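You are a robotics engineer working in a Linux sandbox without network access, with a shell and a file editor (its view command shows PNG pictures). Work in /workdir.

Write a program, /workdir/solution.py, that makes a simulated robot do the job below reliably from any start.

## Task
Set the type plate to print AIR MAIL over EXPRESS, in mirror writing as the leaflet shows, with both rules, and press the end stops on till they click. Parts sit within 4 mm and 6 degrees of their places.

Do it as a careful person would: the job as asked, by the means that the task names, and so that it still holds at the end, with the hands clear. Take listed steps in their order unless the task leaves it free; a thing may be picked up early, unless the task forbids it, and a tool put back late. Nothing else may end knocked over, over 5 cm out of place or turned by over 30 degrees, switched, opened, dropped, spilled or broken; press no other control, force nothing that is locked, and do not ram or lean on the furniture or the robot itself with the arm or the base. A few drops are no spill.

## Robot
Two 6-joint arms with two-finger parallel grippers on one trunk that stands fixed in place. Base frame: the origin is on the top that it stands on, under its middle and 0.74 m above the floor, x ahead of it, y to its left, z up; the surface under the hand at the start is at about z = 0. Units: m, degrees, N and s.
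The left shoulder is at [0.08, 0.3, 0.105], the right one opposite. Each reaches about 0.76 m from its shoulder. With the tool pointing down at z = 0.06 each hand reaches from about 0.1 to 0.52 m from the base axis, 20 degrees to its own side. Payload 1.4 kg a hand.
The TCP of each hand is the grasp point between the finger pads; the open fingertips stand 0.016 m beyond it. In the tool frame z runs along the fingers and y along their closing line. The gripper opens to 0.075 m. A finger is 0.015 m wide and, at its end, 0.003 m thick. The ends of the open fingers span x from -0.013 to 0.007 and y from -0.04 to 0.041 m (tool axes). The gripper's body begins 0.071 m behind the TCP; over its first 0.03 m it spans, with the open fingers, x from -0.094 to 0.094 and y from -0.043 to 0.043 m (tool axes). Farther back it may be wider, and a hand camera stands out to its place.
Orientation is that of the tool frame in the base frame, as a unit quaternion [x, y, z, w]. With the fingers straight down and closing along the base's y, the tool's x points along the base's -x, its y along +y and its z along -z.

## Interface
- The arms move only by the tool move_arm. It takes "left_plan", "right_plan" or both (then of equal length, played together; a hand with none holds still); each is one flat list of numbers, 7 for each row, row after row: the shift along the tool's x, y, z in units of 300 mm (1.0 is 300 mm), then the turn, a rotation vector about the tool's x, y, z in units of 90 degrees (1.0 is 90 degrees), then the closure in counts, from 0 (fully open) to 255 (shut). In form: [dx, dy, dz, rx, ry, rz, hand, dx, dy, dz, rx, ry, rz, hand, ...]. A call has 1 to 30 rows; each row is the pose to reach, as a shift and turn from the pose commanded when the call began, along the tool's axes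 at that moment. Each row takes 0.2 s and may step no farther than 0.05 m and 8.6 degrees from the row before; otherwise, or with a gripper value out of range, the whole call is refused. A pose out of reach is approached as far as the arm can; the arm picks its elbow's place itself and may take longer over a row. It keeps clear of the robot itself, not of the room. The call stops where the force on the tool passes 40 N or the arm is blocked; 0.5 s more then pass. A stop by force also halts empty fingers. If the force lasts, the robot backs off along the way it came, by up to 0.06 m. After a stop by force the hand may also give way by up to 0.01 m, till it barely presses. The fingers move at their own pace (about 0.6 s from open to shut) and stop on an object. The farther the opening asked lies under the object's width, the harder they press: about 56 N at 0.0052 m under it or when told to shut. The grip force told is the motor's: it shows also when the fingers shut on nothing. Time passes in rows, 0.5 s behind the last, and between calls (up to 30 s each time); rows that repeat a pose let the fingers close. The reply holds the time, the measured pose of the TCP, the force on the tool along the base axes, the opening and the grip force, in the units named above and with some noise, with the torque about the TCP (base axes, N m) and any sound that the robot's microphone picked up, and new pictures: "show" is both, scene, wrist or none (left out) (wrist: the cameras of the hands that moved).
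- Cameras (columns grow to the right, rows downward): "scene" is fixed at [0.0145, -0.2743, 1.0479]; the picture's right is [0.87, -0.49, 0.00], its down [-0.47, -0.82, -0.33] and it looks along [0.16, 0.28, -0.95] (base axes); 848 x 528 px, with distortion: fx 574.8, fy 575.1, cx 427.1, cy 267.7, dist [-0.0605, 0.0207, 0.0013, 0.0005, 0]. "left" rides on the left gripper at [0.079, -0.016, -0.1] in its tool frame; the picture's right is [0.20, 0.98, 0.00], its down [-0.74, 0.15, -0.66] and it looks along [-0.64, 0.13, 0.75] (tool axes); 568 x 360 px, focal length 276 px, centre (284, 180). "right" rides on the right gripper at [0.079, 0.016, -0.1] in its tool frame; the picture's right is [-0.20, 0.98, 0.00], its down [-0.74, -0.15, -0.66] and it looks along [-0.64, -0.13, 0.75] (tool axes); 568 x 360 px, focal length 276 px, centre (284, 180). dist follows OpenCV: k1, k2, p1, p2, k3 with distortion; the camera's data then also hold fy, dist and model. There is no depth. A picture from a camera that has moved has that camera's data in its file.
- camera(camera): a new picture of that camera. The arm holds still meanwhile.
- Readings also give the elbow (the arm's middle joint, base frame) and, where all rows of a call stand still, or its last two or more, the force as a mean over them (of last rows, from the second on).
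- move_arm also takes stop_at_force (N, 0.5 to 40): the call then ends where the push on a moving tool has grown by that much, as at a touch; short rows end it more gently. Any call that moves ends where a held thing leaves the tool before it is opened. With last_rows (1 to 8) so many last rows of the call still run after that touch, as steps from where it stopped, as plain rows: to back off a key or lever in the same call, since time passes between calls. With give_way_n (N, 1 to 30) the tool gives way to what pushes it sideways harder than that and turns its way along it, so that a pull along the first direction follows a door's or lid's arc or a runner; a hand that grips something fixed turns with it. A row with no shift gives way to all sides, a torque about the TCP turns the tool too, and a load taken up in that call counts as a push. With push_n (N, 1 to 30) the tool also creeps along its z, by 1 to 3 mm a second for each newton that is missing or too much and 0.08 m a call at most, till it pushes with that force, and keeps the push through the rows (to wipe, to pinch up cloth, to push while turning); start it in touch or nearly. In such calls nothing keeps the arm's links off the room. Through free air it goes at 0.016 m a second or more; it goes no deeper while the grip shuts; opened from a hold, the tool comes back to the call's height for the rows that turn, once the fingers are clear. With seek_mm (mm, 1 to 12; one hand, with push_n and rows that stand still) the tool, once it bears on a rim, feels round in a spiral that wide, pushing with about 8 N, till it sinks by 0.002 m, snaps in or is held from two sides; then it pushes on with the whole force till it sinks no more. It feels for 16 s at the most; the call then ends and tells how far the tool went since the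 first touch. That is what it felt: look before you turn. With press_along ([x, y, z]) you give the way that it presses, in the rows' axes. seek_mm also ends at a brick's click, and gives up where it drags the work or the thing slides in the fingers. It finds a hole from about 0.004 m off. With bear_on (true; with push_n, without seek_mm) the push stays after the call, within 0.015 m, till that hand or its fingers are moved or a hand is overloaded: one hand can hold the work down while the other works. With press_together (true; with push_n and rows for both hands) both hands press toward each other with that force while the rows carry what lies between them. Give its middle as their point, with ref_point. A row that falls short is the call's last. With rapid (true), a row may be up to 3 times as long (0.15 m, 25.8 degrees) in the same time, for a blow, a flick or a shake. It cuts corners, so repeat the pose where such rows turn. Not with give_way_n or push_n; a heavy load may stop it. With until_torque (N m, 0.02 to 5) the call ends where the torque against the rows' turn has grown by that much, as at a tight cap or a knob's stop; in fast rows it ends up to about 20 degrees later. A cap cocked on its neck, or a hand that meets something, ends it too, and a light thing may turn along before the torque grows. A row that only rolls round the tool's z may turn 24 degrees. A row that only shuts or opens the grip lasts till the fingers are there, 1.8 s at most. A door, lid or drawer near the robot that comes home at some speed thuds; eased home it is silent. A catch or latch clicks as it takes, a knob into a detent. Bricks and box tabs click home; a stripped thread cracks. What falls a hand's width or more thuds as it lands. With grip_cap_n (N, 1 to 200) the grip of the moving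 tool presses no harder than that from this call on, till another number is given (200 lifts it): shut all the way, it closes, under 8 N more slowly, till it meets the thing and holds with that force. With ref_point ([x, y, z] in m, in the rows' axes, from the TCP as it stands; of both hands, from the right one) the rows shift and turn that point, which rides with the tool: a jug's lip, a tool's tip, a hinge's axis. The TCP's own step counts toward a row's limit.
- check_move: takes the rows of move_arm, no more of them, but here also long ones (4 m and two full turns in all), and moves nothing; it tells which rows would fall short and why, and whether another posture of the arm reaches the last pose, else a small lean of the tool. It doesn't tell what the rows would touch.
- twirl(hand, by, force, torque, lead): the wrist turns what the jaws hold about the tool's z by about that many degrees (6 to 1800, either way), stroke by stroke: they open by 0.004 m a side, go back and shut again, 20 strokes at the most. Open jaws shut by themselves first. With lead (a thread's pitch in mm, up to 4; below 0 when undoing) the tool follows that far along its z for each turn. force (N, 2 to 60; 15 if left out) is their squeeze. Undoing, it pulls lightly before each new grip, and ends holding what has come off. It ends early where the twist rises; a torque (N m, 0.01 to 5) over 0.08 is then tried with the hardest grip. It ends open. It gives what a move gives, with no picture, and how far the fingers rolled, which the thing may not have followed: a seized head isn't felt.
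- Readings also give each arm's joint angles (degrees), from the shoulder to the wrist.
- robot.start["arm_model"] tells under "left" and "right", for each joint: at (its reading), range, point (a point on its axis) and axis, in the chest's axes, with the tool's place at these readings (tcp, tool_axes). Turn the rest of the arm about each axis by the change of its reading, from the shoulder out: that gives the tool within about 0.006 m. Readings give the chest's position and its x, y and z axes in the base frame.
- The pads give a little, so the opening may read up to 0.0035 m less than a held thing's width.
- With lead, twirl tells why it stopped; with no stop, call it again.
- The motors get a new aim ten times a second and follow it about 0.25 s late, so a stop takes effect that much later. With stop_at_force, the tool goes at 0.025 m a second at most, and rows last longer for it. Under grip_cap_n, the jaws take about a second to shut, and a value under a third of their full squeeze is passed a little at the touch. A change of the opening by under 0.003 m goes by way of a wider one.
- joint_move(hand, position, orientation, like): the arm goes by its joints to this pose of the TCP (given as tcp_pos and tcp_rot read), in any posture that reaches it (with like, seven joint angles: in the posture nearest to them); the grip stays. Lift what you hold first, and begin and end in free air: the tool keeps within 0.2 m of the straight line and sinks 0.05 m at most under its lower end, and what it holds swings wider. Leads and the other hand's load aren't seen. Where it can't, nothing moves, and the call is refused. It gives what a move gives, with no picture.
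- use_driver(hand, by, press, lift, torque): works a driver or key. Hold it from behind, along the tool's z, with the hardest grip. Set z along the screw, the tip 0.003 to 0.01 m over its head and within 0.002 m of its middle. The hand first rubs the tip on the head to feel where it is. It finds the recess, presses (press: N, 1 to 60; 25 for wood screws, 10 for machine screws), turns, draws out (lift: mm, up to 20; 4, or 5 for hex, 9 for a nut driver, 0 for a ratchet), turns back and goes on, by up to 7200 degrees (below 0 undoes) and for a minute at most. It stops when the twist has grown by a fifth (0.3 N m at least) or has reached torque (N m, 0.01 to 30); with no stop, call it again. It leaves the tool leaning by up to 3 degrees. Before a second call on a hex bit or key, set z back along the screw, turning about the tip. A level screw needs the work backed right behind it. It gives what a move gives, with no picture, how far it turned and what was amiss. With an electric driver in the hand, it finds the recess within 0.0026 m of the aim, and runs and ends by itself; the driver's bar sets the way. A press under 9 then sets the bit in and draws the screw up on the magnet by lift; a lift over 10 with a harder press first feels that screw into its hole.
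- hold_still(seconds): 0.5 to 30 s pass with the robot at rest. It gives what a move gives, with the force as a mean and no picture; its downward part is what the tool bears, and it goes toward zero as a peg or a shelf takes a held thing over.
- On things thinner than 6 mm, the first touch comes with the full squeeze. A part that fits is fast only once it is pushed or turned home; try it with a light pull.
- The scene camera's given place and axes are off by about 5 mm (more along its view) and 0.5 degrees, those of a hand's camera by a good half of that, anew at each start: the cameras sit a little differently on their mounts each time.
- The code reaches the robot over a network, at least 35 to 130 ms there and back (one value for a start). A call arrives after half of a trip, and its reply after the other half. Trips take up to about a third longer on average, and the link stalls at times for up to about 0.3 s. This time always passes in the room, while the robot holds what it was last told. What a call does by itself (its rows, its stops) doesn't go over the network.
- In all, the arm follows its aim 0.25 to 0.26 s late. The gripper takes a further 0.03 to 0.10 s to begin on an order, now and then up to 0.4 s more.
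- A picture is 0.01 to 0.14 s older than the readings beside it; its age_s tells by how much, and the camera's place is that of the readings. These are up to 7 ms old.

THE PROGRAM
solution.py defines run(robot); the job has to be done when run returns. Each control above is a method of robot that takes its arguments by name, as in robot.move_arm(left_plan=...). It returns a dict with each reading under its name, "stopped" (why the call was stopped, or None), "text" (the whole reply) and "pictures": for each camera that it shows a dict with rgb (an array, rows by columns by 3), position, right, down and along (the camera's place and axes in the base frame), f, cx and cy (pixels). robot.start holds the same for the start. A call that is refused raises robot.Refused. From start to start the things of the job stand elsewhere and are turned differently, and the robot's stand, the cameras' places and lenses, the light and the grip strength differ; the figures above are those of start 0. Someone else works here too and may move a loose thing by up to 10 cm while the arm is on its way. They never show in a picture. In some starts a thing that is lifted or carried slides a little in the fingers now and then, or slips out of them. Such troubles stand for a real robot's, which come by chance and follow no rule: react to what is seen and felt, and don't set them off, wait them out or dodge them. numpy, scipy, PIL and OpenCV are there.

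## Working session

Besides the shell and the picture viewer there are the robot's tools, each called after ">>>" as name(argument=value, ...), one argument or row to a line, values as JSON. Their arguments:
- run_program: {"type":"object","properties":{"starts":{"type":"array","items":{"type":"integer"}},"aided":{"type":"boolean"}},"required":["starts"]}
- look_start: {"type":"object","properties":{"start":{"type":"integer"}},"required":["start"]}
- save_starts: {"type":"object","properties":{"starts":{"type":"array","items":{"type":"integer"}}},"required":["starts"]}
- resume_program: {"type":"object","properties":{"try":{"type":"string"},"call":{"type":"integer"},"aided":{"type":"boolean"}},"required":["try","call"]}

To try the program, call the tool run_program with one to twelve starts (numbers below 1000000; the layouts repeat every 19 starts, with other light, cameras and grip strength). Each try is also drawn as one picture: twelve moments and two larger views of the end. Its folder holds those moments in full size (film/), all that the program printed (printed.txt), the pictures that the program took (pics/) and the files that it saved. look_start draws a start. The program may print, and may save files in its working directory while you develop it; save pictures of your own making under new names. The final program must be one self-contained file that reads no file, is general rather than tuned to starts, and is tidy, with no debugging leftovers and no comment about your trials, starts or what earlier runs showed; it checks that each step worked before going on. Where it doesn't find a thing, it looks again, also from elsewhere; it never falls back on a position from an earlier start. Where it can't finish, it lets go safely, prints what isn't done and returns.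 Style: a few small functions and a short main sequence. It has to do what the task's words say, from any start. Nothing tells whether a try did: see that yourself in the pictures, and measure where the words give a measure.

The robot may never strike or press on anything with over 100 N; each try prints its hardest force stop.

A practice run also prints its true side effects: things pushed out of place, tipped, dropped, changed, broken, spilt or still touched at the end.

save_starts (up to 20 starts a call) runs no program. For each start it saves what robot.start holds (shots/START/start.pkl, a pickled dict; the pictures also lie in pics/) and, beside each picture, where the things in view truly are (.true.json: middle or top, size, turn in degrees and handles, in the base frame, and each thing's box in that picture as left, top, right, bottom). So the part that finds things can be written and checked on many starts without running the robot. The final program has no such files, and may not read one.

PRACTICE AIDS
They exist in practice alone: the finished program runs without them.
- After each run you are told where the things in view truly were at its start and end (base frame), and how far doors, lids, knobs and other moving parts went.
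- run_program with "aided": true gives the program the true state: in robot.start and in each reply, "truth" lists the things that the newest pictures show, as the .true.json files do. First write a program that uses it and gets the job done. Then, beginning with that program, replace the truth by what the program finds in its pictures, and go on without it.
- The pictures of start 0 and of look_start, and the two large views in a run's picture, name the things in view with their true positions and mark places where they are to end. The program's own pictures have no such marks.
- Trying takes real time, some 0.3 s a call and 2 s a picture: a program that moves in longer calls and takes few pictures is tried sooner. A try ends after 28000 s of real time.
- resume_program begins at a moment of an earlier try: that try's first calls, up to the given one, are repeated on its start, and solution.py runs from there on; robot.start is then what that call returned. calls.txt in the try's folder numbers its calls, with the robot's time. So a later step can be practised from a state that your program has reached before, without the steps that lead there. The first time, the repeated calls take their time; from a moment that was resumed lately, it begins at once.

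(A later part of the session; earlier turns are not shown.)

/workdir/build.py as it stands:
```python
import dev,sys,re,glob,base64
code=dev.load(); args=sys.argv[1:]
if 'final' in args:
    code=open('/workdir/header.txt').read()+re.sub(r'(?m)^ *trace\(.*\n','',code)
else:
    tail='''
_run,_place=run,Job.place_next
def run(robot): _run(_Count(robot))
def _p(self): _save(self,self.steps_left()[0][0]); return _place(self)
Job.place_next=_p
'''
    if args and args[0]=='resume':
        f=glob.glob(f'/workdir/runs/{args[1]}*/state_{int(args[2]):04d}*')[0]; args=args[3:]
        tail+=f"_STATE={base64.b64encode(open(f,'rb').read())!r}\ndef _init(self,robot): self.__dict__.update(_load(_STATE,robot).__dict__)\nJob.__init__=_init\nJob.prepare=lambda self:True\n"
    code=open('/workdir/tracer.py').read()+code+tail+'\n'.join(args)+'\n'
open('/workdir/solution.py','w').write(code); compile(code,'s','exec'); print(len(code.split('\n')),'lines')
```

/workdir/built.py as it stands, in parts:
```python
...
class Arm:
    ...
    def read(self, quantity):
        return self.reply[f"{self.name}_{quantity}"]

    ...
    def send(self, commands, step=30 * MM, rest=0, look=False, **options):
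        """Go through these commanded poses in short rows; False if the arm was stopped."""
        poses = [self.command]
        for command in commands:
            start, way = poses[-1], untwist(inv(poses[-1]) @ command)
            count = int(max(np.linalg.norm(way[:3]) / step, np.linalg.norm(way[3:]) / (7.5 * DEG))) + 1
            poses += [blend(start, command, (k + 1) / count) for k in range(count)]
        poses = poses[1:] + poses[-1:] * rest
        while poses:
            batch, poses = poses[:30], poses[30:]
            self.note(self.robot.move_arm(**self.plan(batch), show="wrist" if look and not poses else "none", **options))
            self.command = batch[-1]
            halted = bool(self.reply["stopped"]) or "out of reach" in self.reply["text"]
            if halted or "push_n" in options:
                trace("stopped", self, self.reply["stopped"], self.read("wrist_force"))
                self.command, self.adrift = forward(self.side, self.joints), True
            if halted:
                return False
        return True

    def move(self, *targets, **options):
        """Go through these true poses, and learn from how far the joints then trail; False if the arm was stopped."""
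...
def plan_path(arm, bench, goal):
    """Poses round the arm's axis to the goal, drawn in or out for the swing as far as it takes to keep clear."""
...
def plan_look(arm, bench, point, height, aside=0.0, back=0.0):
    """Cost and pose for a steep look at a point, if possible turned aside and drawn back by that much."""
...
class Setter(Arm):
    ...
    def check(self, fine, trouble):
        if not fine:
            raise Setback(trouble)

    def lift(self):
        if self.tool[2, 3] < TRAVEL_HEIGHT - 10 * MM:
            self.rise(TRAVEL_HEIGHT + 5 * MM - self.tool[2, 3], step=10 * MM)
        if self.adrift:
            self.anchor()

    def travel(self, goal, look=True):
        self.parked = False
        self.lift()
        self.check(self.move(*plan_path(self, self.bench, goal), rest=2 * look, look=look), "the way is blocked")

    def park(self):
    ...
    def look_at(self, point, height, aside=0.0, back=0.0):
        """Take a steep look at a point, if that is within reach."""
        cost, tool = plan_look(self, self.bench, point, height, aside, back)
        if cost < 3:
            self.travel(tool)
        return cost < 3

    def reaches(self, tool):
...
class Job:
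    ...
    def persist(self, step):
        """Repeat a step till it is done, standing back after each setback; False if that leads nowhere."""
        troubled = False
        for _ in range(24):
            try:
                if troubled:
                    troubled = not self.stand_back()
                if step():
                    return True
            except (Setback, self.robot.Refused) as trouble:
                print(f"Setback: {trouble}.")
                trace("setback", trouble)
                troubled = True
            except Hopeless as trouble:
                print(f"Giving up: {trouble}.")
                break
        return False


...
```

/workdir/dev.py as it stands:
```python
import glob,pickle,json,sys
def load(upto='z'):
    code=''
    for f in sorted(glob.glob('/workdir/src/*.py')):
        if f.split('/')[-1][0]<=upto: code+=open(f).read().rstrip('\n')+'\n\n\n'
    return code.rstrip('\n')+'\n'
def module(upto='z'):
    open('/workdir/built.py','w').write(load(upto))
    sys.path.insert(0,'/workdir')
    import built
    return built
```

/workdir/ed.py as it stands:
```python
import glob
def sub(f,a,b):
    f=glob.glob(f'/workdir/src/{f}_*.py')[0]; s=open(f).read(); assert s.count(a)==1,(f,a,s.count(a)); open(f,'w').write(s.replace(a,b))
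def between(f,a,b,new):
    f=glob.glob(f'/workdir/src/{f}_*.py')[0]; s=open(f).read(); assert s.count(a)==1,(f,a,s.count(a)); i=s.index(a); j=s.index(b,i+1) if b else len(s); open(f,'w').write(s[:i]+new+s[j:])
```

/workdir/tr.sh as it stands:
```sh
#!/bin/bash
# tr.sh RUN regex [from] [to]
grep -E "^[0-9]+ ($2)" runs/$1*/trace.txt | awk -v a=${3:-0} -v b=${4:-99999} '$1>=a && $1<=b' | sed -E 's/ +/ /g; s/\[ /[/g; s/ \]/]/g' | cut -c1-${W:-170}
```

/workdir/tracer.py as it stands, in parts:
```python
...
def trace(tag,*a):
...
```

```bash
cd /workdir && python3 - <<'E'
import json,glob,numpy as np,re
rows=[]
for d in glob.glob('runs/0[5-7]*_start*'):
    s=int(d.split('start')[1])
    try: j=json.load(open(d+'/pics/000_scene.json'))
    except: continue
    t=open(d+'/printed.txt').read()
    rows.append((s%19,s,d[5:8],np.round(j['position'],2).tolist(),t.count('Setback'),t.count('not the one')))
for r in sorted(rows):
    if r[0] in(12,16,13) or r[4]>6: print(r)
E
cat src/e_find.py
```

```text
(1, 400, '064', [-0.28, -0.75, 1.11], 24, 0)
(1, 400, '072', [-0.28, -0.75, 1.11], 24, 0)
(1, 400, '073', [-0.28, -0.75, 1.11], 10, 7)
(12, 202, '051', [0.06, 0.03, 1.08], 3, 1)
(12, 316, '062', [0.0, -0.02, 1.06], 1, 1)
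(12, 2026, '073', [-0.08, -0.0, 0.63], 0, 0)
(12, 3014, '077', [-0.44, 1.01, 0.43], 52, 19)
(13, 203, '051', [0.01, 0.43, 0.91], 0, 0)
(13, 317, '062', [-0.0, -0.5, 1.42], 1, 1)
(13, 2046, '073', [-0.09, -0.46, 1.4], 4, 1)
(13, 3015, '077', [-0.46, 0.62, 0.95], 4, 2)
(16, 35, '059', [0.41, -0.29, 1.07], 2, 1)
(16, 54, '059', [0.47, -0.22, 1.09], 11, 4)
(16, 73, '059', [0.42, -0.31, 1.06], 25, 1)
(16, 206, '051', [0.51, -0.16, 1.1], 24, 0)
(16, 320, '062', [0.5, -0.29, 1.07], 7, 2)
(16, 3018, '077', [0.43, -0.22, 1.09], 7, 3)
(18, 208, '051', [0.39, -0.59, 1.38], 13, 5)
# ---------------------------------------------------------------- finding things in a picture

BLOCK_KINDS = [*GLYPHS, "blank", *TOPPLED]
YAWS = np.arange(72) * 5 * DEG
PATCH = np.stack(np.meshgrid(*[np.arange(-24, 25) * MM] * 2), -1)
WINDOW = np.linalg.norm(PATCH, axis=-1) < 23 * MM
INK_SHARE, STEEP = 1.25, 0.6
HALF_TURN = flat_pose(0, 0, np.pi)
ON_TABLE = np.array([0.01, 0.01, 1e-5, 1e-4, 1e-4, 0.1])


@dataclass(eq=False)
class Part:
    """A loose part; a block's evidence tells how well each letter in each yaw has matched it."""
    kind: str
    frame: np.ndarray
    score: float = 1.0
    evidence: np.ndarray = None
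    seen_close: bool = False
    regrips: int = 0
    since: int = field(default_factory=itertools.count().__next__)

    @property
    def place(self):
        return self.frame[:3, 3]

    @property
    def shape(self):
        return SHAPES[self.kind]

    @property
    def astray(self):
        """Whether it has fallen on the plate."""
        return self.place[2] > 0

    def alike(self):
        """All the frames in which it looks the same."""
        return np.array([self.frame @ flat_pose(0, 0, 2 * np.pi * k / self.shape.turns) for k in range(self.shape.turns)])

    def matches(self, other):
        same_sort = self.kind == other.kind or (self.kind in BLOCK_KINDS and other.kind in BLOCK_KINDS)
        offset = apply(inv(self.frame), other.place) / [2 if self.kind == "rule" else 1, 1, 1]
        return same_sort and np.linalg.norm(offset) < 24 * MM

    def merge(self, other):
        """Take in a new sighting, unless it is from afar and the part has been seen from near by."""
        if self.seen_close and not other.seen_close:
            return
        self.seen_close, yaw = other.seen_close, yaw_of(other.frame)
        if self.kind in BLOCK_KINDS:
            at_odds = other.evidence.flat[self.evidence.argmax()] < other.evidence.max() * (1 - 0.1 / other.score)
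            self.evidence = other.evidence + (0 if at_odds and other.score > 0.92 else self.evidence)
            kind, turn_index = np.unravel_index(self.evidence.argmax(), self.evidence.shape)
            self.kind, yaw = BLOCK_KINDS[kind], YAWS[turn_index]
        change = 0 if self.kind == "stop" else wrap(yaw - yaw_of(self.frame), 2 * np.pi / self.shape.turns)
        self.frame = flat_pose(*other.place[:2], yaw_of(self.frame) + change, other.place[2])

    def put_at(self, frame):
        if self.kind in BLOCK_KINDS:
            self.evidence = np.roll(self.evidence, round((yaw_of(frame) - yaw_of(self.frame)) / YAWS[1]), 1)
        self.frame = frame


class Plan:
    """A picture redrawn from above, for one height."""

    def __init__(self, view, centre, half, step, height):
        self.step, self.origin = step, np.asarray(centre[:2]) - half
        axis = np.arange(0, 2 * half + step / 2, step)
        grid = np.stack(np.meshgrid(axis + self.origin[0], axis + self.origin[1], [height]), -1)[:, :, 0]
        pixels = view.project(grid)
        ahead = (grid - view.camera[:3, 3]) @ view.camera[:3, 2] > 0.02
        self.rgb, self.clear = sample(view.rgb, pixels), (sample(view.clear, pixels) > 0.99) & ahead
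        self.bright = self.rgb @ BRIGHT
        self.green = self.clear & is_green(self.rgb) & (self.bright > 35)
        self.warm = self.clear & (self.rgb @ WARM > 0.17 * self.bright + 3)

    def mean(self, mask, radius, inner=0.0):
        """Mean of a mask over a disc or ring round each cell."""
        count = int(radius / self.step)
        distance = np.hypot(*np.ogrid[-count:count + 1, -count:count + 1]) * self.step
        kernel = ((distance <= radius) & (distance >= inner)).astype(np.float32)
        return cv2.filter2D(mask.astype(np.float32), -1, kernel / kernel.sum())

    def peaks(self, score, least, apart):
        score = cv2.GaussianBlur(score.astype(np.float32), (0, 0), 1)
        cells = np.argwhere((score > least) & (score == ndimage.maximum_filter(score, int(apart / self.step) | 1)))
        return self.origin + cells[:, ::-1] * self.step


@lru_cache(maxsize=None)
def letter_faces():
    """One tall image of every letter's face in every turn."""
    turned = [PATCH @ turn(UP * yaw)[:2, :2] for yaw in YAWS]
    return np.float32(np.vstack([np.clip(0.5 - SHAPES[kind].ink_distance(grid) / MM, 0, 1)
                                 for kind in BLOCK_KINDS for grid in turned]))


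def ink_templates(eye, blur):
    """The letters with their red walls, seen from a point given from the block's foot."""
    slant = np.clip(-eye[:2] / eye[2] * (RELIEF - BODY) / MM, -8, 8)
    walls = cv2.line(np.zeros((17, 17), np.uint8), (8, 8), np.int32(np.round(8 + slant)).tolist(), 1)
    inks = cv2.GaussianBlur(cv2.dilate(letter_faces(), walls), (0, 0), blur)
    return inks.reshape(len(BLOCK_KINDS), len(YAWS), -1)[:, :, WINDOW.ravel()]


def body_templates(kind, eye, blur):
    """A block's outline at the height of the ink, seen from a point given from its foot, for each yaw."""
    shape, images = SHAPES[kind], np.zeros((len(YAWS),) + WINDOW.shape, np.float32)
    layers = [(shape.corners, 1)]
    if kind in TOPPLED:
        layers.append((box(1.5 * MM, shape.half[1] - 2.5 * MM, 2.5 * MM, shape.height - 2.5 * MM) - [11.5 * MM, 0, 0], 1.8))
    for image, yaw in zip(images, YAWS):
        for corners, shade in layers[::1 if (eye @ turn(UP * yaw))[0] < -10 * MM else -1]:
            corners = corners @ turn(UP * yaw).T
            level = corners + (eye - corners) * (RELIEF - corners[:, 2:]) / (eye[2] - corners[:, 2:])
            cv2.fillConvexPoly(image, cv2.convexHull(np.int32((level[:, :2] * 0.97 / MM + 24) * 8)), shade, shift=3)
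    return ndimage.gaussian_filter(images, (0, blur, blur))[:, WINDOW]


def read_block(view, spot, foot=0.0, retries=3):
    """The block near this spot: its letter and pose, by correlation with every letter in every turn."""
    centre = np.append(spot, foot)
    eye, blur = view.camera[:3, 3] - centre, float(np.clip(view.pixel_size(centre) / MM, 1, 2.5))
    bodies = {kind: body_templates(kind, eye, blur) for kind in ("blank", *TOPPLED)}
    templates = np.vstack(INK_SHARE * ink_templates(eye, blur) + [bodies.get(kind, bodies["blank"]) for kind in BLOCK_KINDS])
    templates[-len(TOPPLED) * len(YAWS):] *= unit(eye)[2] > STEEP
    plan = Plan(view, spot, 31 * MM, MM, foot + RELIEF)
    red = np.float32(plan.rgb @ RED / np.sqrt(plan.bright + 20))
    values, weights = (np.lib.stride_tricks.sliding_window_view(image, WINDOW.shape)[..., WINDOW].reshape(225, -1)
                       for image in (red, np.float32(plan.clear)))

    def correlate(shifts):
        weight = weights[shifts] / (weights[shifts].sum(1, keepdims=True) + 1)
        centred = values[shifts] - (weight * values[shifts]).sum(1, keepdims=True)
        spread = weight @ (templates ** 2).T - (weight @ templates.T) ** 2
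        return (weight * centred) @ templates.T / np.sqrt((weight * centred ** 2).sum(1)[:, None] * spread.clip(1e-3) + 1e-6)

    cells = np.argwhere(np.ones((15, 15)))
    coarse = np.flatnonzero((cells % 2 == 1).all(1))
    near = np.flatnonzero(np.abs(cells - cells[coarse[correlate(coarse).max(1).argmax()]]).max(1) <= 2)
    scores = correlate(near).reshape(len(near), len(BLOCK_KINDS), len(YAWS))
    cell, kind, yaw = np.unravel_index(scores.argmax(), scores.shape)
    frame = flat_pose(*(spot + (cells[near[cell], ::-1] - 7) * MM), YAWS[yaw], foot)
    if retries and np.abs(cells[near[cell]] - 7).max() == 7:
        return read_block(view, frame[:2, 3], foot, retries - 1)
    visible = weights[near[cell]].mean()
    trust = (unit(eye)[2] * visible ** 2) ** 2 / blur
    return Part(BLOCK_KINDS[kind], frame, scores.max() * (visible > 0.25) - 0.3 * (1 - visible), trust * scores.max(0))


def find_blocks(view, plan, foot=0.0):
    """Blocks on the table or, if their foot is higher, on the plate, where they may lie aslant."""
    score = plan.mean(plan.warm, 13 * MM) - plan.mean(plan.warm, 32 * MM, 24 * MM)
    alone = foot > 0 or plan.mean(plan.green, 36 * MM, 26 * MM) > 0.3
    blocks = [read_block(view, spot, foot) for spot in plan.peaks(score * alone, 0.55, 30 * MM)]
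    return [block for block in blocks if block.score > (0.4 if foot else 0.75)]


def find_stops(view, plan):
    shade = plan.mean(plan.bright * plan.green, 34 * MM, 22 * MM) / (plan.mean(plan.green, 34 * MM, 22 * MM) + 0.01)
    dark = plan.clear & ~plan.green & ~plan.warm & (plan.bright < 0.95 * shade)
    score = plan.mean(dark, 11 * MM) - 2 * plan.mean(dark, 32 * MM, 22 * MM)
    alone = plan.mean(plan.green, 32 * MM, 22 * MM) > 0.6
    stops = [Part("stop", flat_pose(*spot, 0)) for spot in plan.peaks(score * alone, 0.55, 30 * MM)]
    for stop in stops:
        stop.score = fit_edges(view, SHAPES["stop"].edges, stop.frame, ON_TABLE + [0, 0, 0.01, 0, 0, 0], (4, 3, 2)).share
    return [stop for stop in stops if stop.score > 0.6]


def find_rules(view, centre, half):
    """Rules by their long red stroke; one end may be hidden."""
    plan = Plan(view, centre, half, 1.5 * MM, RELIEF)
    red = np.float32(plan.rgb @ RED / (plan.bright + 20))
    ridge = plan.warm & (red > 0.1) & (red - cv2.GaussianBlur(red, (0, 0), 3) > 0.06)
    lines = cv2.HoughLinesP(np.uint8(ridge), 1, 0.5 * DEG, 30, minLineLength=40, maxLineGap=3)
    rules, offsets = [], np.arange(-170, 171) * MM
    segments = [] if lines is None else plan.origin + lines.reshape(-1, 2, 2) * plan.step
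    for a, b in sorted(segments, key=lambda ends: -np.linalg.norm(ends[1] - ends[0])):
        along = unit(b - a)
        across = np.outer([-25 * MM, -2 * MM, 0, 2 * MM, 25 * MM], [-along[1], along[0]])
        strip = ((a + b) / 2 + np.outer(offsets, along))[:, None] + across
        ink, warm, green, clear = (sample(np.float32(mask), (strip - plan.origin) / plan.step) > 0.5
                                   for mask in (ridge, plan.warm, plan.green, plan.clear))
        labels = ndimage.label(warm[:, 1:4].any(1))[0]
        run = np.flatnonzero((labels == labels[170]) & ink[:, 1:4].any(1))
        if len(run) < 60 or (green | ~clear)[run][:, [0, 4]].mean(0).min() < 0.4 or green[run][:, [0, 4]].mean() < 0.3:
            continue
        shown = [clear[max(run[0] - 7, 0):run[0] + 1, 1:4].all(), clear[run[-1]:run[-1] + 8, 1:4].all()]
        guesses = np.array([offsets[run[0]] + 78 * MM, offsets[run[-1]] - 78 * MM])[shown]
        if len(guesses) and np.ptp(guesses) < 25 * MM:
            rule = Part("rule", flat_pose(*((a + b) / 2 + guesses.mean() * along), np.arctan2(along[1], along[0])))
            if all(box_distance(rule.place, other.frame, other.shape.hull) > 8 * MM for other in rules):
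                rules.append(rule)
    return rules


def find_parts(view, centre, half):
    """The loose parts that stand on the table round this point."""
    plan = Plan(view, centre, half, 2 * MM, 0.6 * BODY)
    rules = find_rules(view, centre, half)
    blocks = [block for block in find_blocks(view, plan)
              if all((np.abs(apply(inv(rule.frame), block.place)[:2]) > [0.09, 0.014]).any() for rule in rules)]
    return rules + blocks + find_stops(view, plan)


def find_crowded(view, centre, half, neighbours):
    """Blocks that lie against these parts, and stand out only when those are masked out."""
    view = view.without([apply(part.frame, part.shape.hull) for part in neighbours])
    return [block for block in find_blocks(view, Plan(view, centre, half, 2 * MM, 0.6 * BODY))
            if 8 * MM < min(box_distance(block.place, part.frame, part.shape.hull) for part in neighbours) < 30 * MM]


def nearest_half_turn(frame, like):
    return frame @ HALF_TURN if abs(wrap(yaw_of(frame) - yaw_of(like))) > np.pi / 2 else frame


def find_plate(view, centre, half, yaws=YAWS[:36]):
    """A rough pose of the plate, but for half a turn, and how well it stands out: 2 at the best."""
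    plan = Plan(view, centre, half, 5 * MM, PLATE_TOP / 2)
    paper = (plan.bright > 190) | (plan.rgb @ CREAM > 0.03 * plan.bright + 2) & ~plan.warm
    evidence = np.float32(plan.clear & ~plan.green & ~paper) - plan.green
    grid = np.stack(np.meshgrid(*[np.arange(-32, 33) * plan.step] * 2), -1)
    best = (-np.inf, None)
    for yaw in yaws:
        outside = (np.abs(grid @ turn(UP * yaw)[:2, :2]) - PLATE_HALF).max(-1)
        inner, rim = outside < 0, (outside > 4 * MM) & (outside < 24 * MM)
        score = cv2.filter2D(evidence, -1, np.float32(inner / inner.sum() - rim / rim.sum()), borderType=cv2.BORDER_CONSTANT)
        row, column = np.unravel_index(score.argmax(), score.shape)
        if score.max() > best[0]:
            best = (score.max(), flat_pose(*(plan.origin + np.array([column, row]) * plan.step), yaw))
    return best[1], best[0]
```

```bash
cd /workdir && python3 - <<'E'
from ed import *
sub('j','''    def travel(self, goal, look=True):
        self.parked = False
        self.lift()
        self.check(self.move(*plan_path(self, self.bench, goal), rest=2 * look, look=look), "the way is blocked")
''','''    def gets_to(self, goal, look=True):
        self.parked = False
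        self.lift()
        return self.move(*plan_path(self, self.bench, goal), rest=2 * look, look=look)

    def travel(self, goal, look=True):
        self.check(self.gets_to(goal, look), "the way is blocked")
''')
sub('j','''        """Take a steep look at a point, if that is within reach."""
        cost, tool = plan_look(self, self.bench, point, height, aside, back)
        if cost < 3:
            self.travel(tool)
        return cost < 3
''','''        """Take a steep look at a point; False if the hand does not get there."""
        cost, tool = plan_look(self, self.bench, point, height, aside, back)
        return cost < 3 and self.gets_to(tool)
''')
sub('g','''trace("stopped", self, self.reply["stopped"], self.read("wrist_force"))''','''trace("stopped", self, self.reply["stopped"], self.read("wrist_force"), self.reply["text"][:400].replace("\\n", " | "), batch[-1])''')
sub('k','for _ in range(24):','for _ in range(40):')
E
python3 build.py
```

```text
2151 lines
```

>>> run_program(
  starts=[3014],
)

```text
start 3014: the program ran to its end; ended at 2035 s after 815 calls; force stops 0; side effects: none; picture: runs/078_start3014/film.png
truly, at the start (base frame, m): type plate middle [0.36, 0.05, 0.011], turned -90.0 degrees; letter a type block middle [0.351, 0.235, 0.012], turned 118.0 degrees; letter i type block middle [0.453, -0.251, 0.012], turned 5.0 degrees; letter r type block middle [0.345, 0.324, 0.012], turned 159.0 degrees; blank type block middle [0.335, -0.333, 0.01], turned 5.0 degrees; letter a type block middle [0.284, 0.285, 0.012], turned 72.0 degrees; letter i type block middle [0.282, 0.237, 0.012], turned -172.0 degrees; letter l type block middle [0.481, 0.014, 0.012], turned -4.0 degrees; letter e type block middle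 [0.366, -0.255, 0.012], turned -108.0 degrees; letter x type block middle [0.498, 0.116, 0.012], turned 24.0 degrees; letter p type block middle [0.48, -0.113, 0.012], turned -147.0 degrees; letter r type block middle [0.437, 0.381, 0.012], turned 16.0 degrees; letter e type block middle [0.457, 0.212, 0.012], turned -142.0 degrees; letter s type block middle [0.574, -0.098, 0.012], turned -75.0 degrees; letter s type block middle [0.112, -0.153, 0.012], turned -148.0 degrees; type rule middle [0.399, 0.26, 0.012], turned 85.0 degrees
truly, at the end (base frame, m): type plate middle [0.36, 0.05, 0.011], turned -90.0 degrees; letter a type block middle [0.386, -0.032, 0.021], turned -90.0 degrees; letter i type block middle [0.386, 0.09, 0.021], turned 90.0 degrees; letter r type block middle [0.386, 0.008, 0.021], turned -90.0 degrees; blank type block middle [0.386, 0.028, 0.019], turned 90.0 degrees; letter m type block middle [0.386, 0.048, 0.021], turned -90.0 degrees; letter a type block middle [0.386, 0.069, 0.021], turned -90.0 degrees; letter i type block middle [0.386, -0.012, 0.021], turned -90.0 degrees; letter l type block middle [0.386, 0.11, 0.021], turned -90.0 degrees; letter e type block middle [0.366, -0.255, 0.012], turned -108.0 degrees; letter p type block middle [0.48, -0.113, 0.012], turned -147.0 degrees; letter r type block middle [0.334, 0.018, 0.021], turned -89.0 degrees; letter s type block middle [0.574, -0.098, 0.012], turned -75.0 degrees; letter s type block middle [0.112, -0.153, 0.012], turned -148.0 degrees; type rule middle [0.399, 0.26, 0.012], turned 85.0 degrees; type rule middle [0.206, -0.366, 0.012], turned -14.0 degrees
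hing moved.
Setback: it found no way there; nothing moved.
Setback: it found no way there; nothing moved.
Setback: it found no way there; nothing moved.
Setback: it found no way there; nothing moved.
Setback: it found no way there; nothing moved.
Setback: it found no way there; nothing moved.
Setback: it found no way there; nothing moved.
Setback: it found no way there; nothing moved.
Setback: it found no way there; nothing moved.
Setback: it found no way there; nothing moved.
Setback: it found no way there; nothing moved.
Setback: it found no way there; nothing moved.
Setback: it found no way there; nothing moved.
Setback: it found no way there; nothing moved.
Setback: it found no way there; nothing moved.
Setback: it found no way there; nothing moved.
Setback: it found no way there; nothing moved.
Setback: it found no way there; nothing moved.
Setback: it found no way there; nothing moved.
Setback: it found no way there; nothing moved.
Setback: it found no way there; nothing moved.
Setback: it found no way there; nothing moved.
Setback: it found no way there; nothing moved.
Setback: it found no way there; nothing moved.
Setback: it found no way there; nothing moved.
Setback: it found no way there; nothing moved.
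Setback: it found no way there; nothing moved.
Setback: it found no way there; nothing moved.
Setback: it found no way there; nothing moved.
Setback: it found no way there; nothing moved.
Setback: it found no way there; nothing moved.
Setback: it found no way there; nothing moved.
Setback: it found no way there; nothing moved.
Setback: it found no way there; nothing moved.
Setback: it found no way there; nothing moved.
Setback: it found no way there; nothing moved.
Setback: it found no way there; nothing moved.
Setback: it found no way there; nothing moved.
Setback: it found no way there; nothing moved.
Setback: it found no way there; nothing moved.
Setback: it found no way there; nothing moved.
Setback: it found no way there; nothing moved.
Setback: it found no way there; nothing moved.
Setback: it found no way there; nothing moved.
Setback: it found no way there; nothing moved.
Setback: it found no way there; nothing moved.
Setback: it found no way there; nothing moved.
Setback: it found no way there; nothing moved.
Setback: it found no way there; nothing moved.
Setback: it found no way there; nothing moved.
Setback: it found no way there; nothing moved.
Setback: it found no way there; nothing moved.
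Not set: R, E, S, S, rule, rule, stop, stop
```

```bash
cd /workdir; uniq -c runs/078*/printed.txt | head -50; W=700 ./tr.sh 078 "stopped" | head -20; W=150 ./tr.sh 078 "move|setback" | head -120; ls runs/078*/ | grep state | tr '\n' ' '
```

```text
      1 Setback: the plate is not where it was.
      1 Setback: the part lies otherwise.
      1 Setback: the plate is not where it was.
      4 Setback: the part is not the one expected.
      2 Setback: the way is blocked.
     80 Setback: it found no way there; nothing moved.
      1 Not set: R, E, S, S, rule, rule, stop, stop
269 stopped R t=803.7 None [0.6, -1.1, 0.8] time_s: 803.7 | left_tcp_pos: [0.1542, 0.532, 0.1409] | left_tcp_rot: [-0.59, 0.777, 0.121, 0.183] | left_wrist_force: [1.4, -0.2, -0.2] | left_torque: [0.02, 0.01, -0.01] | left_opening: 0.0749 | left_grip_force: 0.1 | left_joint angles: [-68.3, -18.5, 0.0, 117.4, 55.8, 91.1, 6.0] | left_elbow: [0.0363, 0.241, 0.355] | right_tcp_pos: [0.2229, -0.3843, 0.1077] | right_tcp_rot: [0.198, 0.948, -0.043, 0.245] | right_wris (0.457,-0.249,13)
273 stopped R t=817.2 None [0.7, -0.7, 0.5] time_s: 817.2 | left_tcp_pos: [0.154, 0.5319, 0.1408] | left_tcp_rot: [-0.59, 0.777, 0.121, 0.183] | left_wrist_force: [-0.2, -1.1, -0.5] | left_torque: [0.0, -0.01, -0.01] | left_opening: 0.0749 | left_grip_force: 0.1 | left_joint angles: [-68.3, -18.6, 0.0, 117.4, 55.8, 91.1, 6.0] | left_elbow: [0.0363, 0.241, 0.355] | right_tcp_pos: [0.2098, -0.409, 0.1143] | right_tcp_rot: [0.252, 0.928, -0.065, 0.266] | right_wris (0.456,-0.248,12)
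439 stopped R t=1201.0 None [-1.0, 0.5, 1.1] time_s: 1201.0 | left_tcp_pos: [0.1601, 0.5331, 0.1437] | left_tcp_rot: [-0.589, 0.778, 0.12, 0.186] | left_wrist_force: [-0.5, 0.4, -0.3] | left_torque: [0.04, -0.04, -0.01] | left_opening: 0.075 | left_grip_force: 0.1 | left_joint angles: [-67.0, -18.0, 0.0, 116.5, 56.0, 91.4, 7.0] | left_elbow: [0.036, 0.243, 0.356] | right_tcp_pos: [0.1935, -0.4217, 0.1149] | right_tcp_rot: [0.321, 0.91, -0.083, 0.249] | right_wris (0.502,-0.145,19)
440 stopped R t=1261.7 None [-0.7, -0.5, 0.6] time_s: 1261.7 | left_tcp_pos: [0.1606, 0.5356, 0.1409] | left_tcp_rot: [-0.587, 0.779, 0.122, 0.185] | left_wrist_force: [0.4, 0.3, 1.7] | left_torque: [-0.02, 0.0, -0.01] | left_opening: 0.075 | left_grip_force: 0.0 | left_joint angles: [-67.0, -17.6, 0.0, 116.8, 55.2, 91.5, 6.7] | left_elbow: [0.0373, 0.245, 0.357] | right_tcp_pos: [0.1771, -0.4413, 0.1117] | right_tcp_rot: [0.366, 0.893, -0.095, 0.244] | right_wris (0.492,-0.281,3)
441 stopped R t=1284.7 None [1.5, -1.5, 1.4] time_s: 1284.7 | left_tcp_pos: [0.162, 0.5344, 0.1415] | left_tcp_rot: [-0.588, 0.778, 0.12, 0.184] | left_wrist_force: [0.4, -0.1, 0.1] | left_torque: [-0.01, 0.0, 0.0] | left_opening: 0.075 | left_grip_force: 0.1 | left_joint angles: [-66.7, -17.4, 0.0, 116.5, 55.6, 91.5, 7.2] | left_elbow: [0.0369, 0.2462, 0.3568] | right_tcp_pos: [0.1889, -0.3768, 0.0692] | right_tcp_rot: [0.255, 0.966, -0.007, 0.025] | right_wrist (0.179,-0.374,-31)
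442 stopped R t=1323.8 None [0.0, -1.5, 0.5] time_s: 1323.8 | left_tcp_pos: [0.1605, 0.5344, 0.1417] | left_tcp_rot: [-0.59, 0.777, 0.121, 0.182] | left_wrist_force: [0.1, 0.6, 0.1] | left_torque: [0.01, -0.02, 0.01] | left_opening: 0.075 | left_grip_force: 0.0 | left_joint angles: [-67.0, -17.4, 0.0, 116.4, 55.8, 91.6, 7.1] | left_elbow: [0.037, 0.2457, 0.357] | right_tcp_pos: [0.1692, -0.4518, 0.11] | right_tcp_rot: [0.393, 0.88, -0.106, 0.243] | right_wrist_fo (0.570,-0.416,-11)
443 stopped R t=1339.1 None [-0.9, -2.4, 3.5] time_s: 1339.1 | left_tcp_pos: [0.1608, 0.5328, 0.1409] | left_tcp_rot: [-0.589, 0.778, 0.121, 0.183] | left_wrist_force: [-0.4, -0.4, -0.5] | left_torque: [-0.02, -0.01, -0.01] | left_opening: 0.075 | left_grip_force: 0.0 | left_joint angles: [-66.8, -17.9, 0.0, 117.0, 55.6, 91.7, 7.2] | left_elbow: [0.0361, 0.2441, 0.356] | right_tcp_pos: [0.1371, -0.4774, 0.106] | right_tcp_rot: [0.455, 0.848, -0.131, 0.239] | right (0.333,-0.539,-37)
444 stopped R t=1340.7 None [-0.7, -0.6, 1.8] time_s: 1340.7 | left_tcp_pos: [0.1608, 0.5329, 0.141] | left_tcp_rot: [-0.589, 0.778, 0.121, 0.183] | left_wrist_force: [0.5, 0.0, -0.9] | left_torque: [0.02, -0.02, -0.05] | left_opening: 0.075 | left_grip_force: 0.0 | left_joint angles: [-66.8, -17.9, 0.0, 117.0, 55.6, 91.7, 7.2] | left_elbow: [0.0361, 0.2441, 0.356] | right_tcp_pos: [0.138, -0.478, 0.106] | right_tcp_rot: [0.46, 0.844, -0.134, 0.239] | right_wrist_ (0.210,-0.490,-85)
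445 stopped R t=1342.4 None [-0.4, -0.8, -0.2] time_s: 1342.4 | left_tcp_pos: [0.1608, 0.5329, 0.141] | left_tcp_rot: [-0.589, 0.778, 0.121, 0.183] | left_wrist_force: [0.8, -0.8, -0.1] | left_torque: [0.02, 0.0, 0.01] | left_opening: 0.075 | left_grip_force: 0.1 | left_joint angles: [-66.8, -17.9, 0.0, 117.0, 55.6, 91.7, 7.2] | left_elbow: [0.0361, 0.2441, 0.356] | right_tcp_pos: [0.1434, -0.4745, 0.1037] | right_tcp_rot: [0.454, 0.85, -0.129, 0.233] | right_wrist (0.438,-0.520,-37)
446 stopped R t=1344.0 None [0.9, -1.2, 1.7] time_s: 1344.0 | left_tcp_pos: [0.1607, 0.533, 0.1411] | left_tcp_rot: [-0.59, 0.777, 0.121, 0.183] | left_wrist_force: [-0.8, -0.6, -0.1] | left_torque: [0.04, -0.03, 0.01] | left_opening: 0.075 | left_grip_force: 0.0 | left_joint angles: [-66.8, -17.9, 0.0, 117.0, 55.6, 91.7, 7.2] | left_elbow: [0.0361, 0.2441, 0.356] | right_tcp_pos: [0.1363, -0.4809, 0.1024] | right_tcp_rot: [0.47, 0.841, -0.136, 0.233] | right_wri (0.061,-0.519,-78)
447 stopped R t=1345.7 None [-0.2, -0.9, 0.6] time_s: 1345.7 | left_tcp_pos: [0.1607, 0.533, 0.1411] | left_tcp_rot: [-0.59, 0.777, 0.121, 0.183] | left_wrist_force: [0.3, -1.2, -0.4] | left_torque: [-0.01, -0.01, 0.0] | left_opening: 0.075 | left_grip_force: 0.0 | left_joint angles: [-66.8, -17.9, 0.0, 116.9, 55.6, 91.7, 7.2] | left_elbow: [0.0361, 0.2441, 0.356] | right_tcp_pos: [0.1382, -0.48, 0.1025] | right_tcp_rot: [0.466, 0.842, -0.134, 0.235] | right_wrist (0.594,-0.558,-36)
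449 stopped R t=1517.4 None [-0.8, -0.7, -0.2] time_s: 1517.4 | left_tcp_pos: [0.1601, 0.5352, 0.1407] | left_tcp_rot: [-0.589, 0.777, 0.123, 0.184] | left_wrist_force: [0.5, -0.3, 0.8] | left_torque: [-0.03, -0.01, 0.0] | left_opening: 0.075 | left_grip_force: 0.1 | left_joint angles: [-66.9, -17.6, 0.0, 116.9, 55.2, 91.8, 7.0] | left_elbow: [0.0369, 0.245, 0.357] | right_tcp_pos: [0.2075, -0.3997, 0.1085] | right_tcp_rot: [0.135, 0.955, -0.042, 0.259] | right_wri (0.503,-0.148,41)
450 stopped R t=1689.8 None [-0.2, -0.3, 0.6] time_s: 1689.8 | left_tcp_pos: [0.1628, 0.5335, 0.1417] | left_tcp_rot: [-0.586, 0.781, 0.118, 0.183] | left_wrist_force: [0.6, 0.4, 0.8] | left_torque: [0.01, -0.01, -0.03] | left_opening: 0.075 | left_grip_force: 0.0 | left_joint angles: [-66.6, -17.4, 0.0, 116.4, 55.9, 91.3, 6.9] | left_elbow: [0.0371, 0.246, 0.3571] | right_tcp_pos: [0.1365, -0.4764, 0.1064] | right_tcp_rot: [0.462, 0.845, -0.13, 0.235] | right_wri (0.335,-0.537,-37)
451 stopped R t=1691.5 None [-0.1, -1.1, 4.0] time_s: 1691.5 | left_tcp_pos: [0.1628, 0.5335, 0.1417] | left_tcp_rot: [-0.586, 0.781, 0.118, 0.183] | left_wrist_force: [0.4, 1.6, 0.6] | left_torque: [0.0, 0.01, -0.02] | left_opening: 0.075 | left_grip_force: 0.0 | left_joint angles: [-66.6, -17.4, 0.0, 116.4, 55.9, 91.3, 6.9] | left_elbow: [0.0371, 0.246, 0.3571] | right_tcp_pos: [0.1362, -0.4798, 0.1037] | right_tcp_rot: [0.432, 0.858, -0.127, 0.247] | right_wris (0.131,-0.482,-42)
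452 stopped R t=1693.1 None [-1.7, -2.4, 1.0] time_s: 1693.1 | left_tcp_pos: [0.1627, 0.5334, 0.1417] | left_tcp_rot: [-0.586, 0.781, 0.118, 0.183] | left_wrist_force: [-0.3, 0.3, -0.3] | left_torque: [-0.01, 0.02, -0.02] | left_opening: 0.075 | left_grip_force: 0.0 | left_joint angles: [-66.6, -17.4, 0.0, 116.4, 55.9, 91.3, 6.9] | left_elbow: [0.0371, 0.246, 0.3571] | right_tcp_pos: [0.1438, -0.4763, 0.1014] | right_tcp_rot: [0.419, 0.867, -0.127, 0.239] | right_ (0.438,-0.518,-38)
453 stopped R t=1697.3 None [-2.5, -2.6, 3.1] time_s: 1697.3 | left_tcp_pos: [0.1626, 0.5334, 0.1416] | left_tcp_rot: [-0.587, 0.78, 0.118, 0.183] | left_wrist_force: [-0.1, 0.0, 1.1] | left_torque: [0.01, 0.02, 0.01] | left_opening: 0.075 | left_grip_force: 0.1 | left_joint angles: [-66.6, -17.4, 0.0, 116.5, 55.9, 91.3, 6.9] | left_elbow: [0.0371, 0.246, 0.3571] | right_tcp_pos: [0.1162, -0.4918, 0.0756] | right_tcp_rot: [0.355, 0.892, -0.132, 0.248] | right_wris (0.595,-0.556,-36)
455 stopped R t=2028.3 None [-0.1, -0.6, 0.5] time_s: 2028.3 | left_tcp_pos: [0.162, 0.5336, 0.1413] | left_tcp_rot: [-0.587, 0.779, 0.12, 0.185] | left_wrist_force: [-0.1, -0.3, 0.3] | left_torque: [-0.04, 0.0, 0.0] | left_opening: 0.075 | left_grip_force: 0.1 | left_joint angles: [-66.7, -17.7, 0.0, 116.8, 55.5, 91.5, 7.1] | left_elbow: [0.0359, 0.2448, 0.3569] | right_tcp_pos: [0.1677, -0.4517, 0.1101] | right_tcp_rot: [0.389, 0.882, -0.104, 0.245] | right_wris (0.569,-0.416,-11)
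9 setback the plate is not where it was
25 move A cost 0.26 left (0.271,0.311,65) lean 15 w 28 mid 3 skew 0 set spot None
27 setback the part lies otherwise
29 move A cost 0.57 left (0.280,0.291,77) lean 35 w 28 mid 3 skew 0 set spot None
38 setback the plate is not where it was
42 move A cost 0.49 left (0.098,-0.104,15) lean 15 w 28 mid 3 skew 0 set spot None
49 move A cost 0.62 right (0.098,-0.104,15) lean 15 w 28 mid 3 skew 0 set spot None
50 setback the part is not the one expected
52 move A cost 2.58 left (0.357,0.249,125) lean 15 w 28 mid 3 skew 0 None spot (0.255,-0.135,150)
60 move A cost 0.01 right (0.255,-0.135,150) lean 15 w 28 mid 3 skew 0 set spot None
61 setback the part is not the one expected
64 move A cost 0.01 right (0.184,-0.165,150) lean 15 w 28 mid 3 skew 0 set spot None
89 move I cost 0.01 left (0.267,0.265,15) lean 15 w 28 mid 3 skew 0 set spot None
90 setback the part is not the one expected
92 move I cost 1.08 left (0.280,0.239,-165) lean 15 w 20 mid 0 skew 0 None spot (0.255,-0.135,-150)
100 move I cost 0.01 right (0.255,-0.135,-150) lean 15 w 28 mid 3 skew 0 set spot None
129 move on side cost 1.93 right (0.372,-0.320,-170) lean 15 w 20 mid 0 skew 0 None spot (0.255,-0.135,-30)
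130 setback the part is not the one expected
133 move R cost 1.34 left (0.330,0.329,165) lean 0 w 20 mid 0 skew 0 None spot (0.300,0.225,0)
141 move R cost 0.01 left (0.299,0.225,-0) lean 15 w 28 mid 3 skew 0 set spot None
169 move blank cost 0.01 right (0.371,-0.327,-170) lean 15 w 28 mid 3 skew 0 set spot None
200 move M cost 0.07 left (0.236,0.036,45) lean 15 w 28 mid 3 skew 0 set spot None
231 move A cost 0.01 left (0.208,-0.089,0) lean 15 w 28 mid 3 skew 0 set spot None
268 move I cost 0.11 right (0.492,-0.233,-165) lean 25 w 28 mid 3 skew 0 set spot None
270 setback the way is blocked
272 move I cost 0.35 right (0.492,-0.233,-165) lean 35 w 28 mid 3 skew 0 set spot None
274 setback the way is blocked
276 move I cost 1.18 right (0.492,-0.233,15) lean 15 w 28 mid 3 skew 0 None spot (0.210,-0.090,0)
284 move I cost 0.11 right (0.210,-0.090,180) lean 25 w 28 mid 3 skew 0 set spot None
318 move L cost 1.16 left (0.489,0.025,0) lean 25 w 28 mid 3 skew 0 set spot None
346 move E cost 2.37 left (0.452,0.231,-135) lean 15 w 28 mid 3 skew 0 None spot (0.210,-0.090,180)
354 move E cost 0.01 right (0.210,-0.090,180) lean 15 w 28 mid 3 skew 0 set spot None
385 move X cost 0.11 left (0.501,0.134,30) lean 25 w 28 mid 3 skew 0 set spot None
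410 move P cost 0.01 left (0.421,0.399,25) lean 15 w 28 mid 3 skew 0 set spot None
456 setback it found no way there; nothing moved
457 setback it found no way there; nothing moved
458 setback it found no way there; nothing moved
459 setback it found no way there; nothing moved
460 setback it found no way there; nothing moved
461 setback it found no way there; nothing moved
462 setback it found no way there; nothing moved
463 setback it found no way there; nothing moved
464 setback it found no way there; nothing moved
465 setback it found no way there; nothing moved
466 setback it found no way there; nothing moved
467 setback it found no way there; nothing moved
468 setback it found no way there; nothing moved
469 setback it found no way there; nothing moved
470 setback it found no way there; nothing moved
471 setback it found no way there; nothing moved
472 setback it found no way there; nothing moved
473 setback it found no way there; nothing moved
474 setback it found no way there; nothing moved
475 setback it found no way there; nothing moved
476 setback it found no way there; nothing moved
477 setback it found no way there; nothing moved
478 setback it found no way there; nothing moved
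479 setback it found no way there; nothing moved
480 setback it found no way there; nothing moved
481 setback it found no way there; nothing moved
482 setback it found no way there; nothing moved
483 setback it found no way there; nothing moved
484 setback it found no way there; nothing moved
485 setback it found no way there; nothing moved
486 setback it found no way there; nothing moved
487 setback it found no way there; nothing moved
488 setback it found no way there; nothing moved
489 setback it found no way there; nothing moved
490 setback it found no way there; nothing moved
491 setback it found no way there; nothing moved
492 setback it found no way there; nothing moved
493 setback it found no way there; nothing moved
494 setback it found no way there; nothing moved
495 setback it found no way there; nothing moved
496 setback it found no way there; nothing moved
497 setback it found no way there; nothing moved
498 setback it found no way there; nothing moved
499 setback it found no way there; nothing moved
500 setback it found no way there; nothing moved
501 setback it found no way there; nothing moved
502 setback it found no way there; nothing moved
503 setback it found no way there; nothing moved
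504 setback it found no way there; nothing moved
505 setback it found no way there; nothing moved
506 setback it found no way there; nothing moved
507 setback it found no way there; nothing moved
508 setback it found no way there; nothing moved
509 setback it found no way there; nothing moved
510 setback it found no way there; nothing moved
511 setback it found no way there; nothing moved
512 setback it found no way there; nothing moved
513 setback it found no way there; nothing moved
514 setback it found no way there; nothing moved
515 setback it found no way there; nothing moved
516 setback it found no way there; nothing moved
517 setback it found no way there; nothing moved
518 setback it found no way there; nothing moved
519 setback it found no way there; nothing moved
520 setback it found no way there; nothing moved
521 setback it found no way there; nothing moved
522 setback it found no way there; nothing moved
523 setback it found no way there; nothing moved
524 setback it found no way there; nothing moved
525 setback it found no way there; nothing moved
526 setback it found no way there; nothing moved
527 setback it found no way there; nothing moved
528 setback it found no way there; nothing moved
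529 setback it found no way there; nothing moved
530 setback it found no way there; nothing moved
531 setback it found no way there; nothing moved
532 setback it found no way there; nothing moved
533 setback it found no way there; nothing moved
534 setback it found no way there; nothing moved
535 setback it found no way there; nothing moved
state_0037_A.z state_0045_A.z state_0065_A.z state_0079_A.z state_0092_A.z state_0101_A.z state_0122_I.z state_0132_I.z state_0145_I.z state_0166_R.z state_0178_R.z state_0217_R.z state_0235_blank.z state_0256_M.z state_0277_A.z state_0298_I.z state_0308_I.z state_0315_I.z state_0328_I.z state_0349_L.z state_0369_E.z state_0384_E.z state_0406_X.z state_0425_P.z state_0443_R.z 
```

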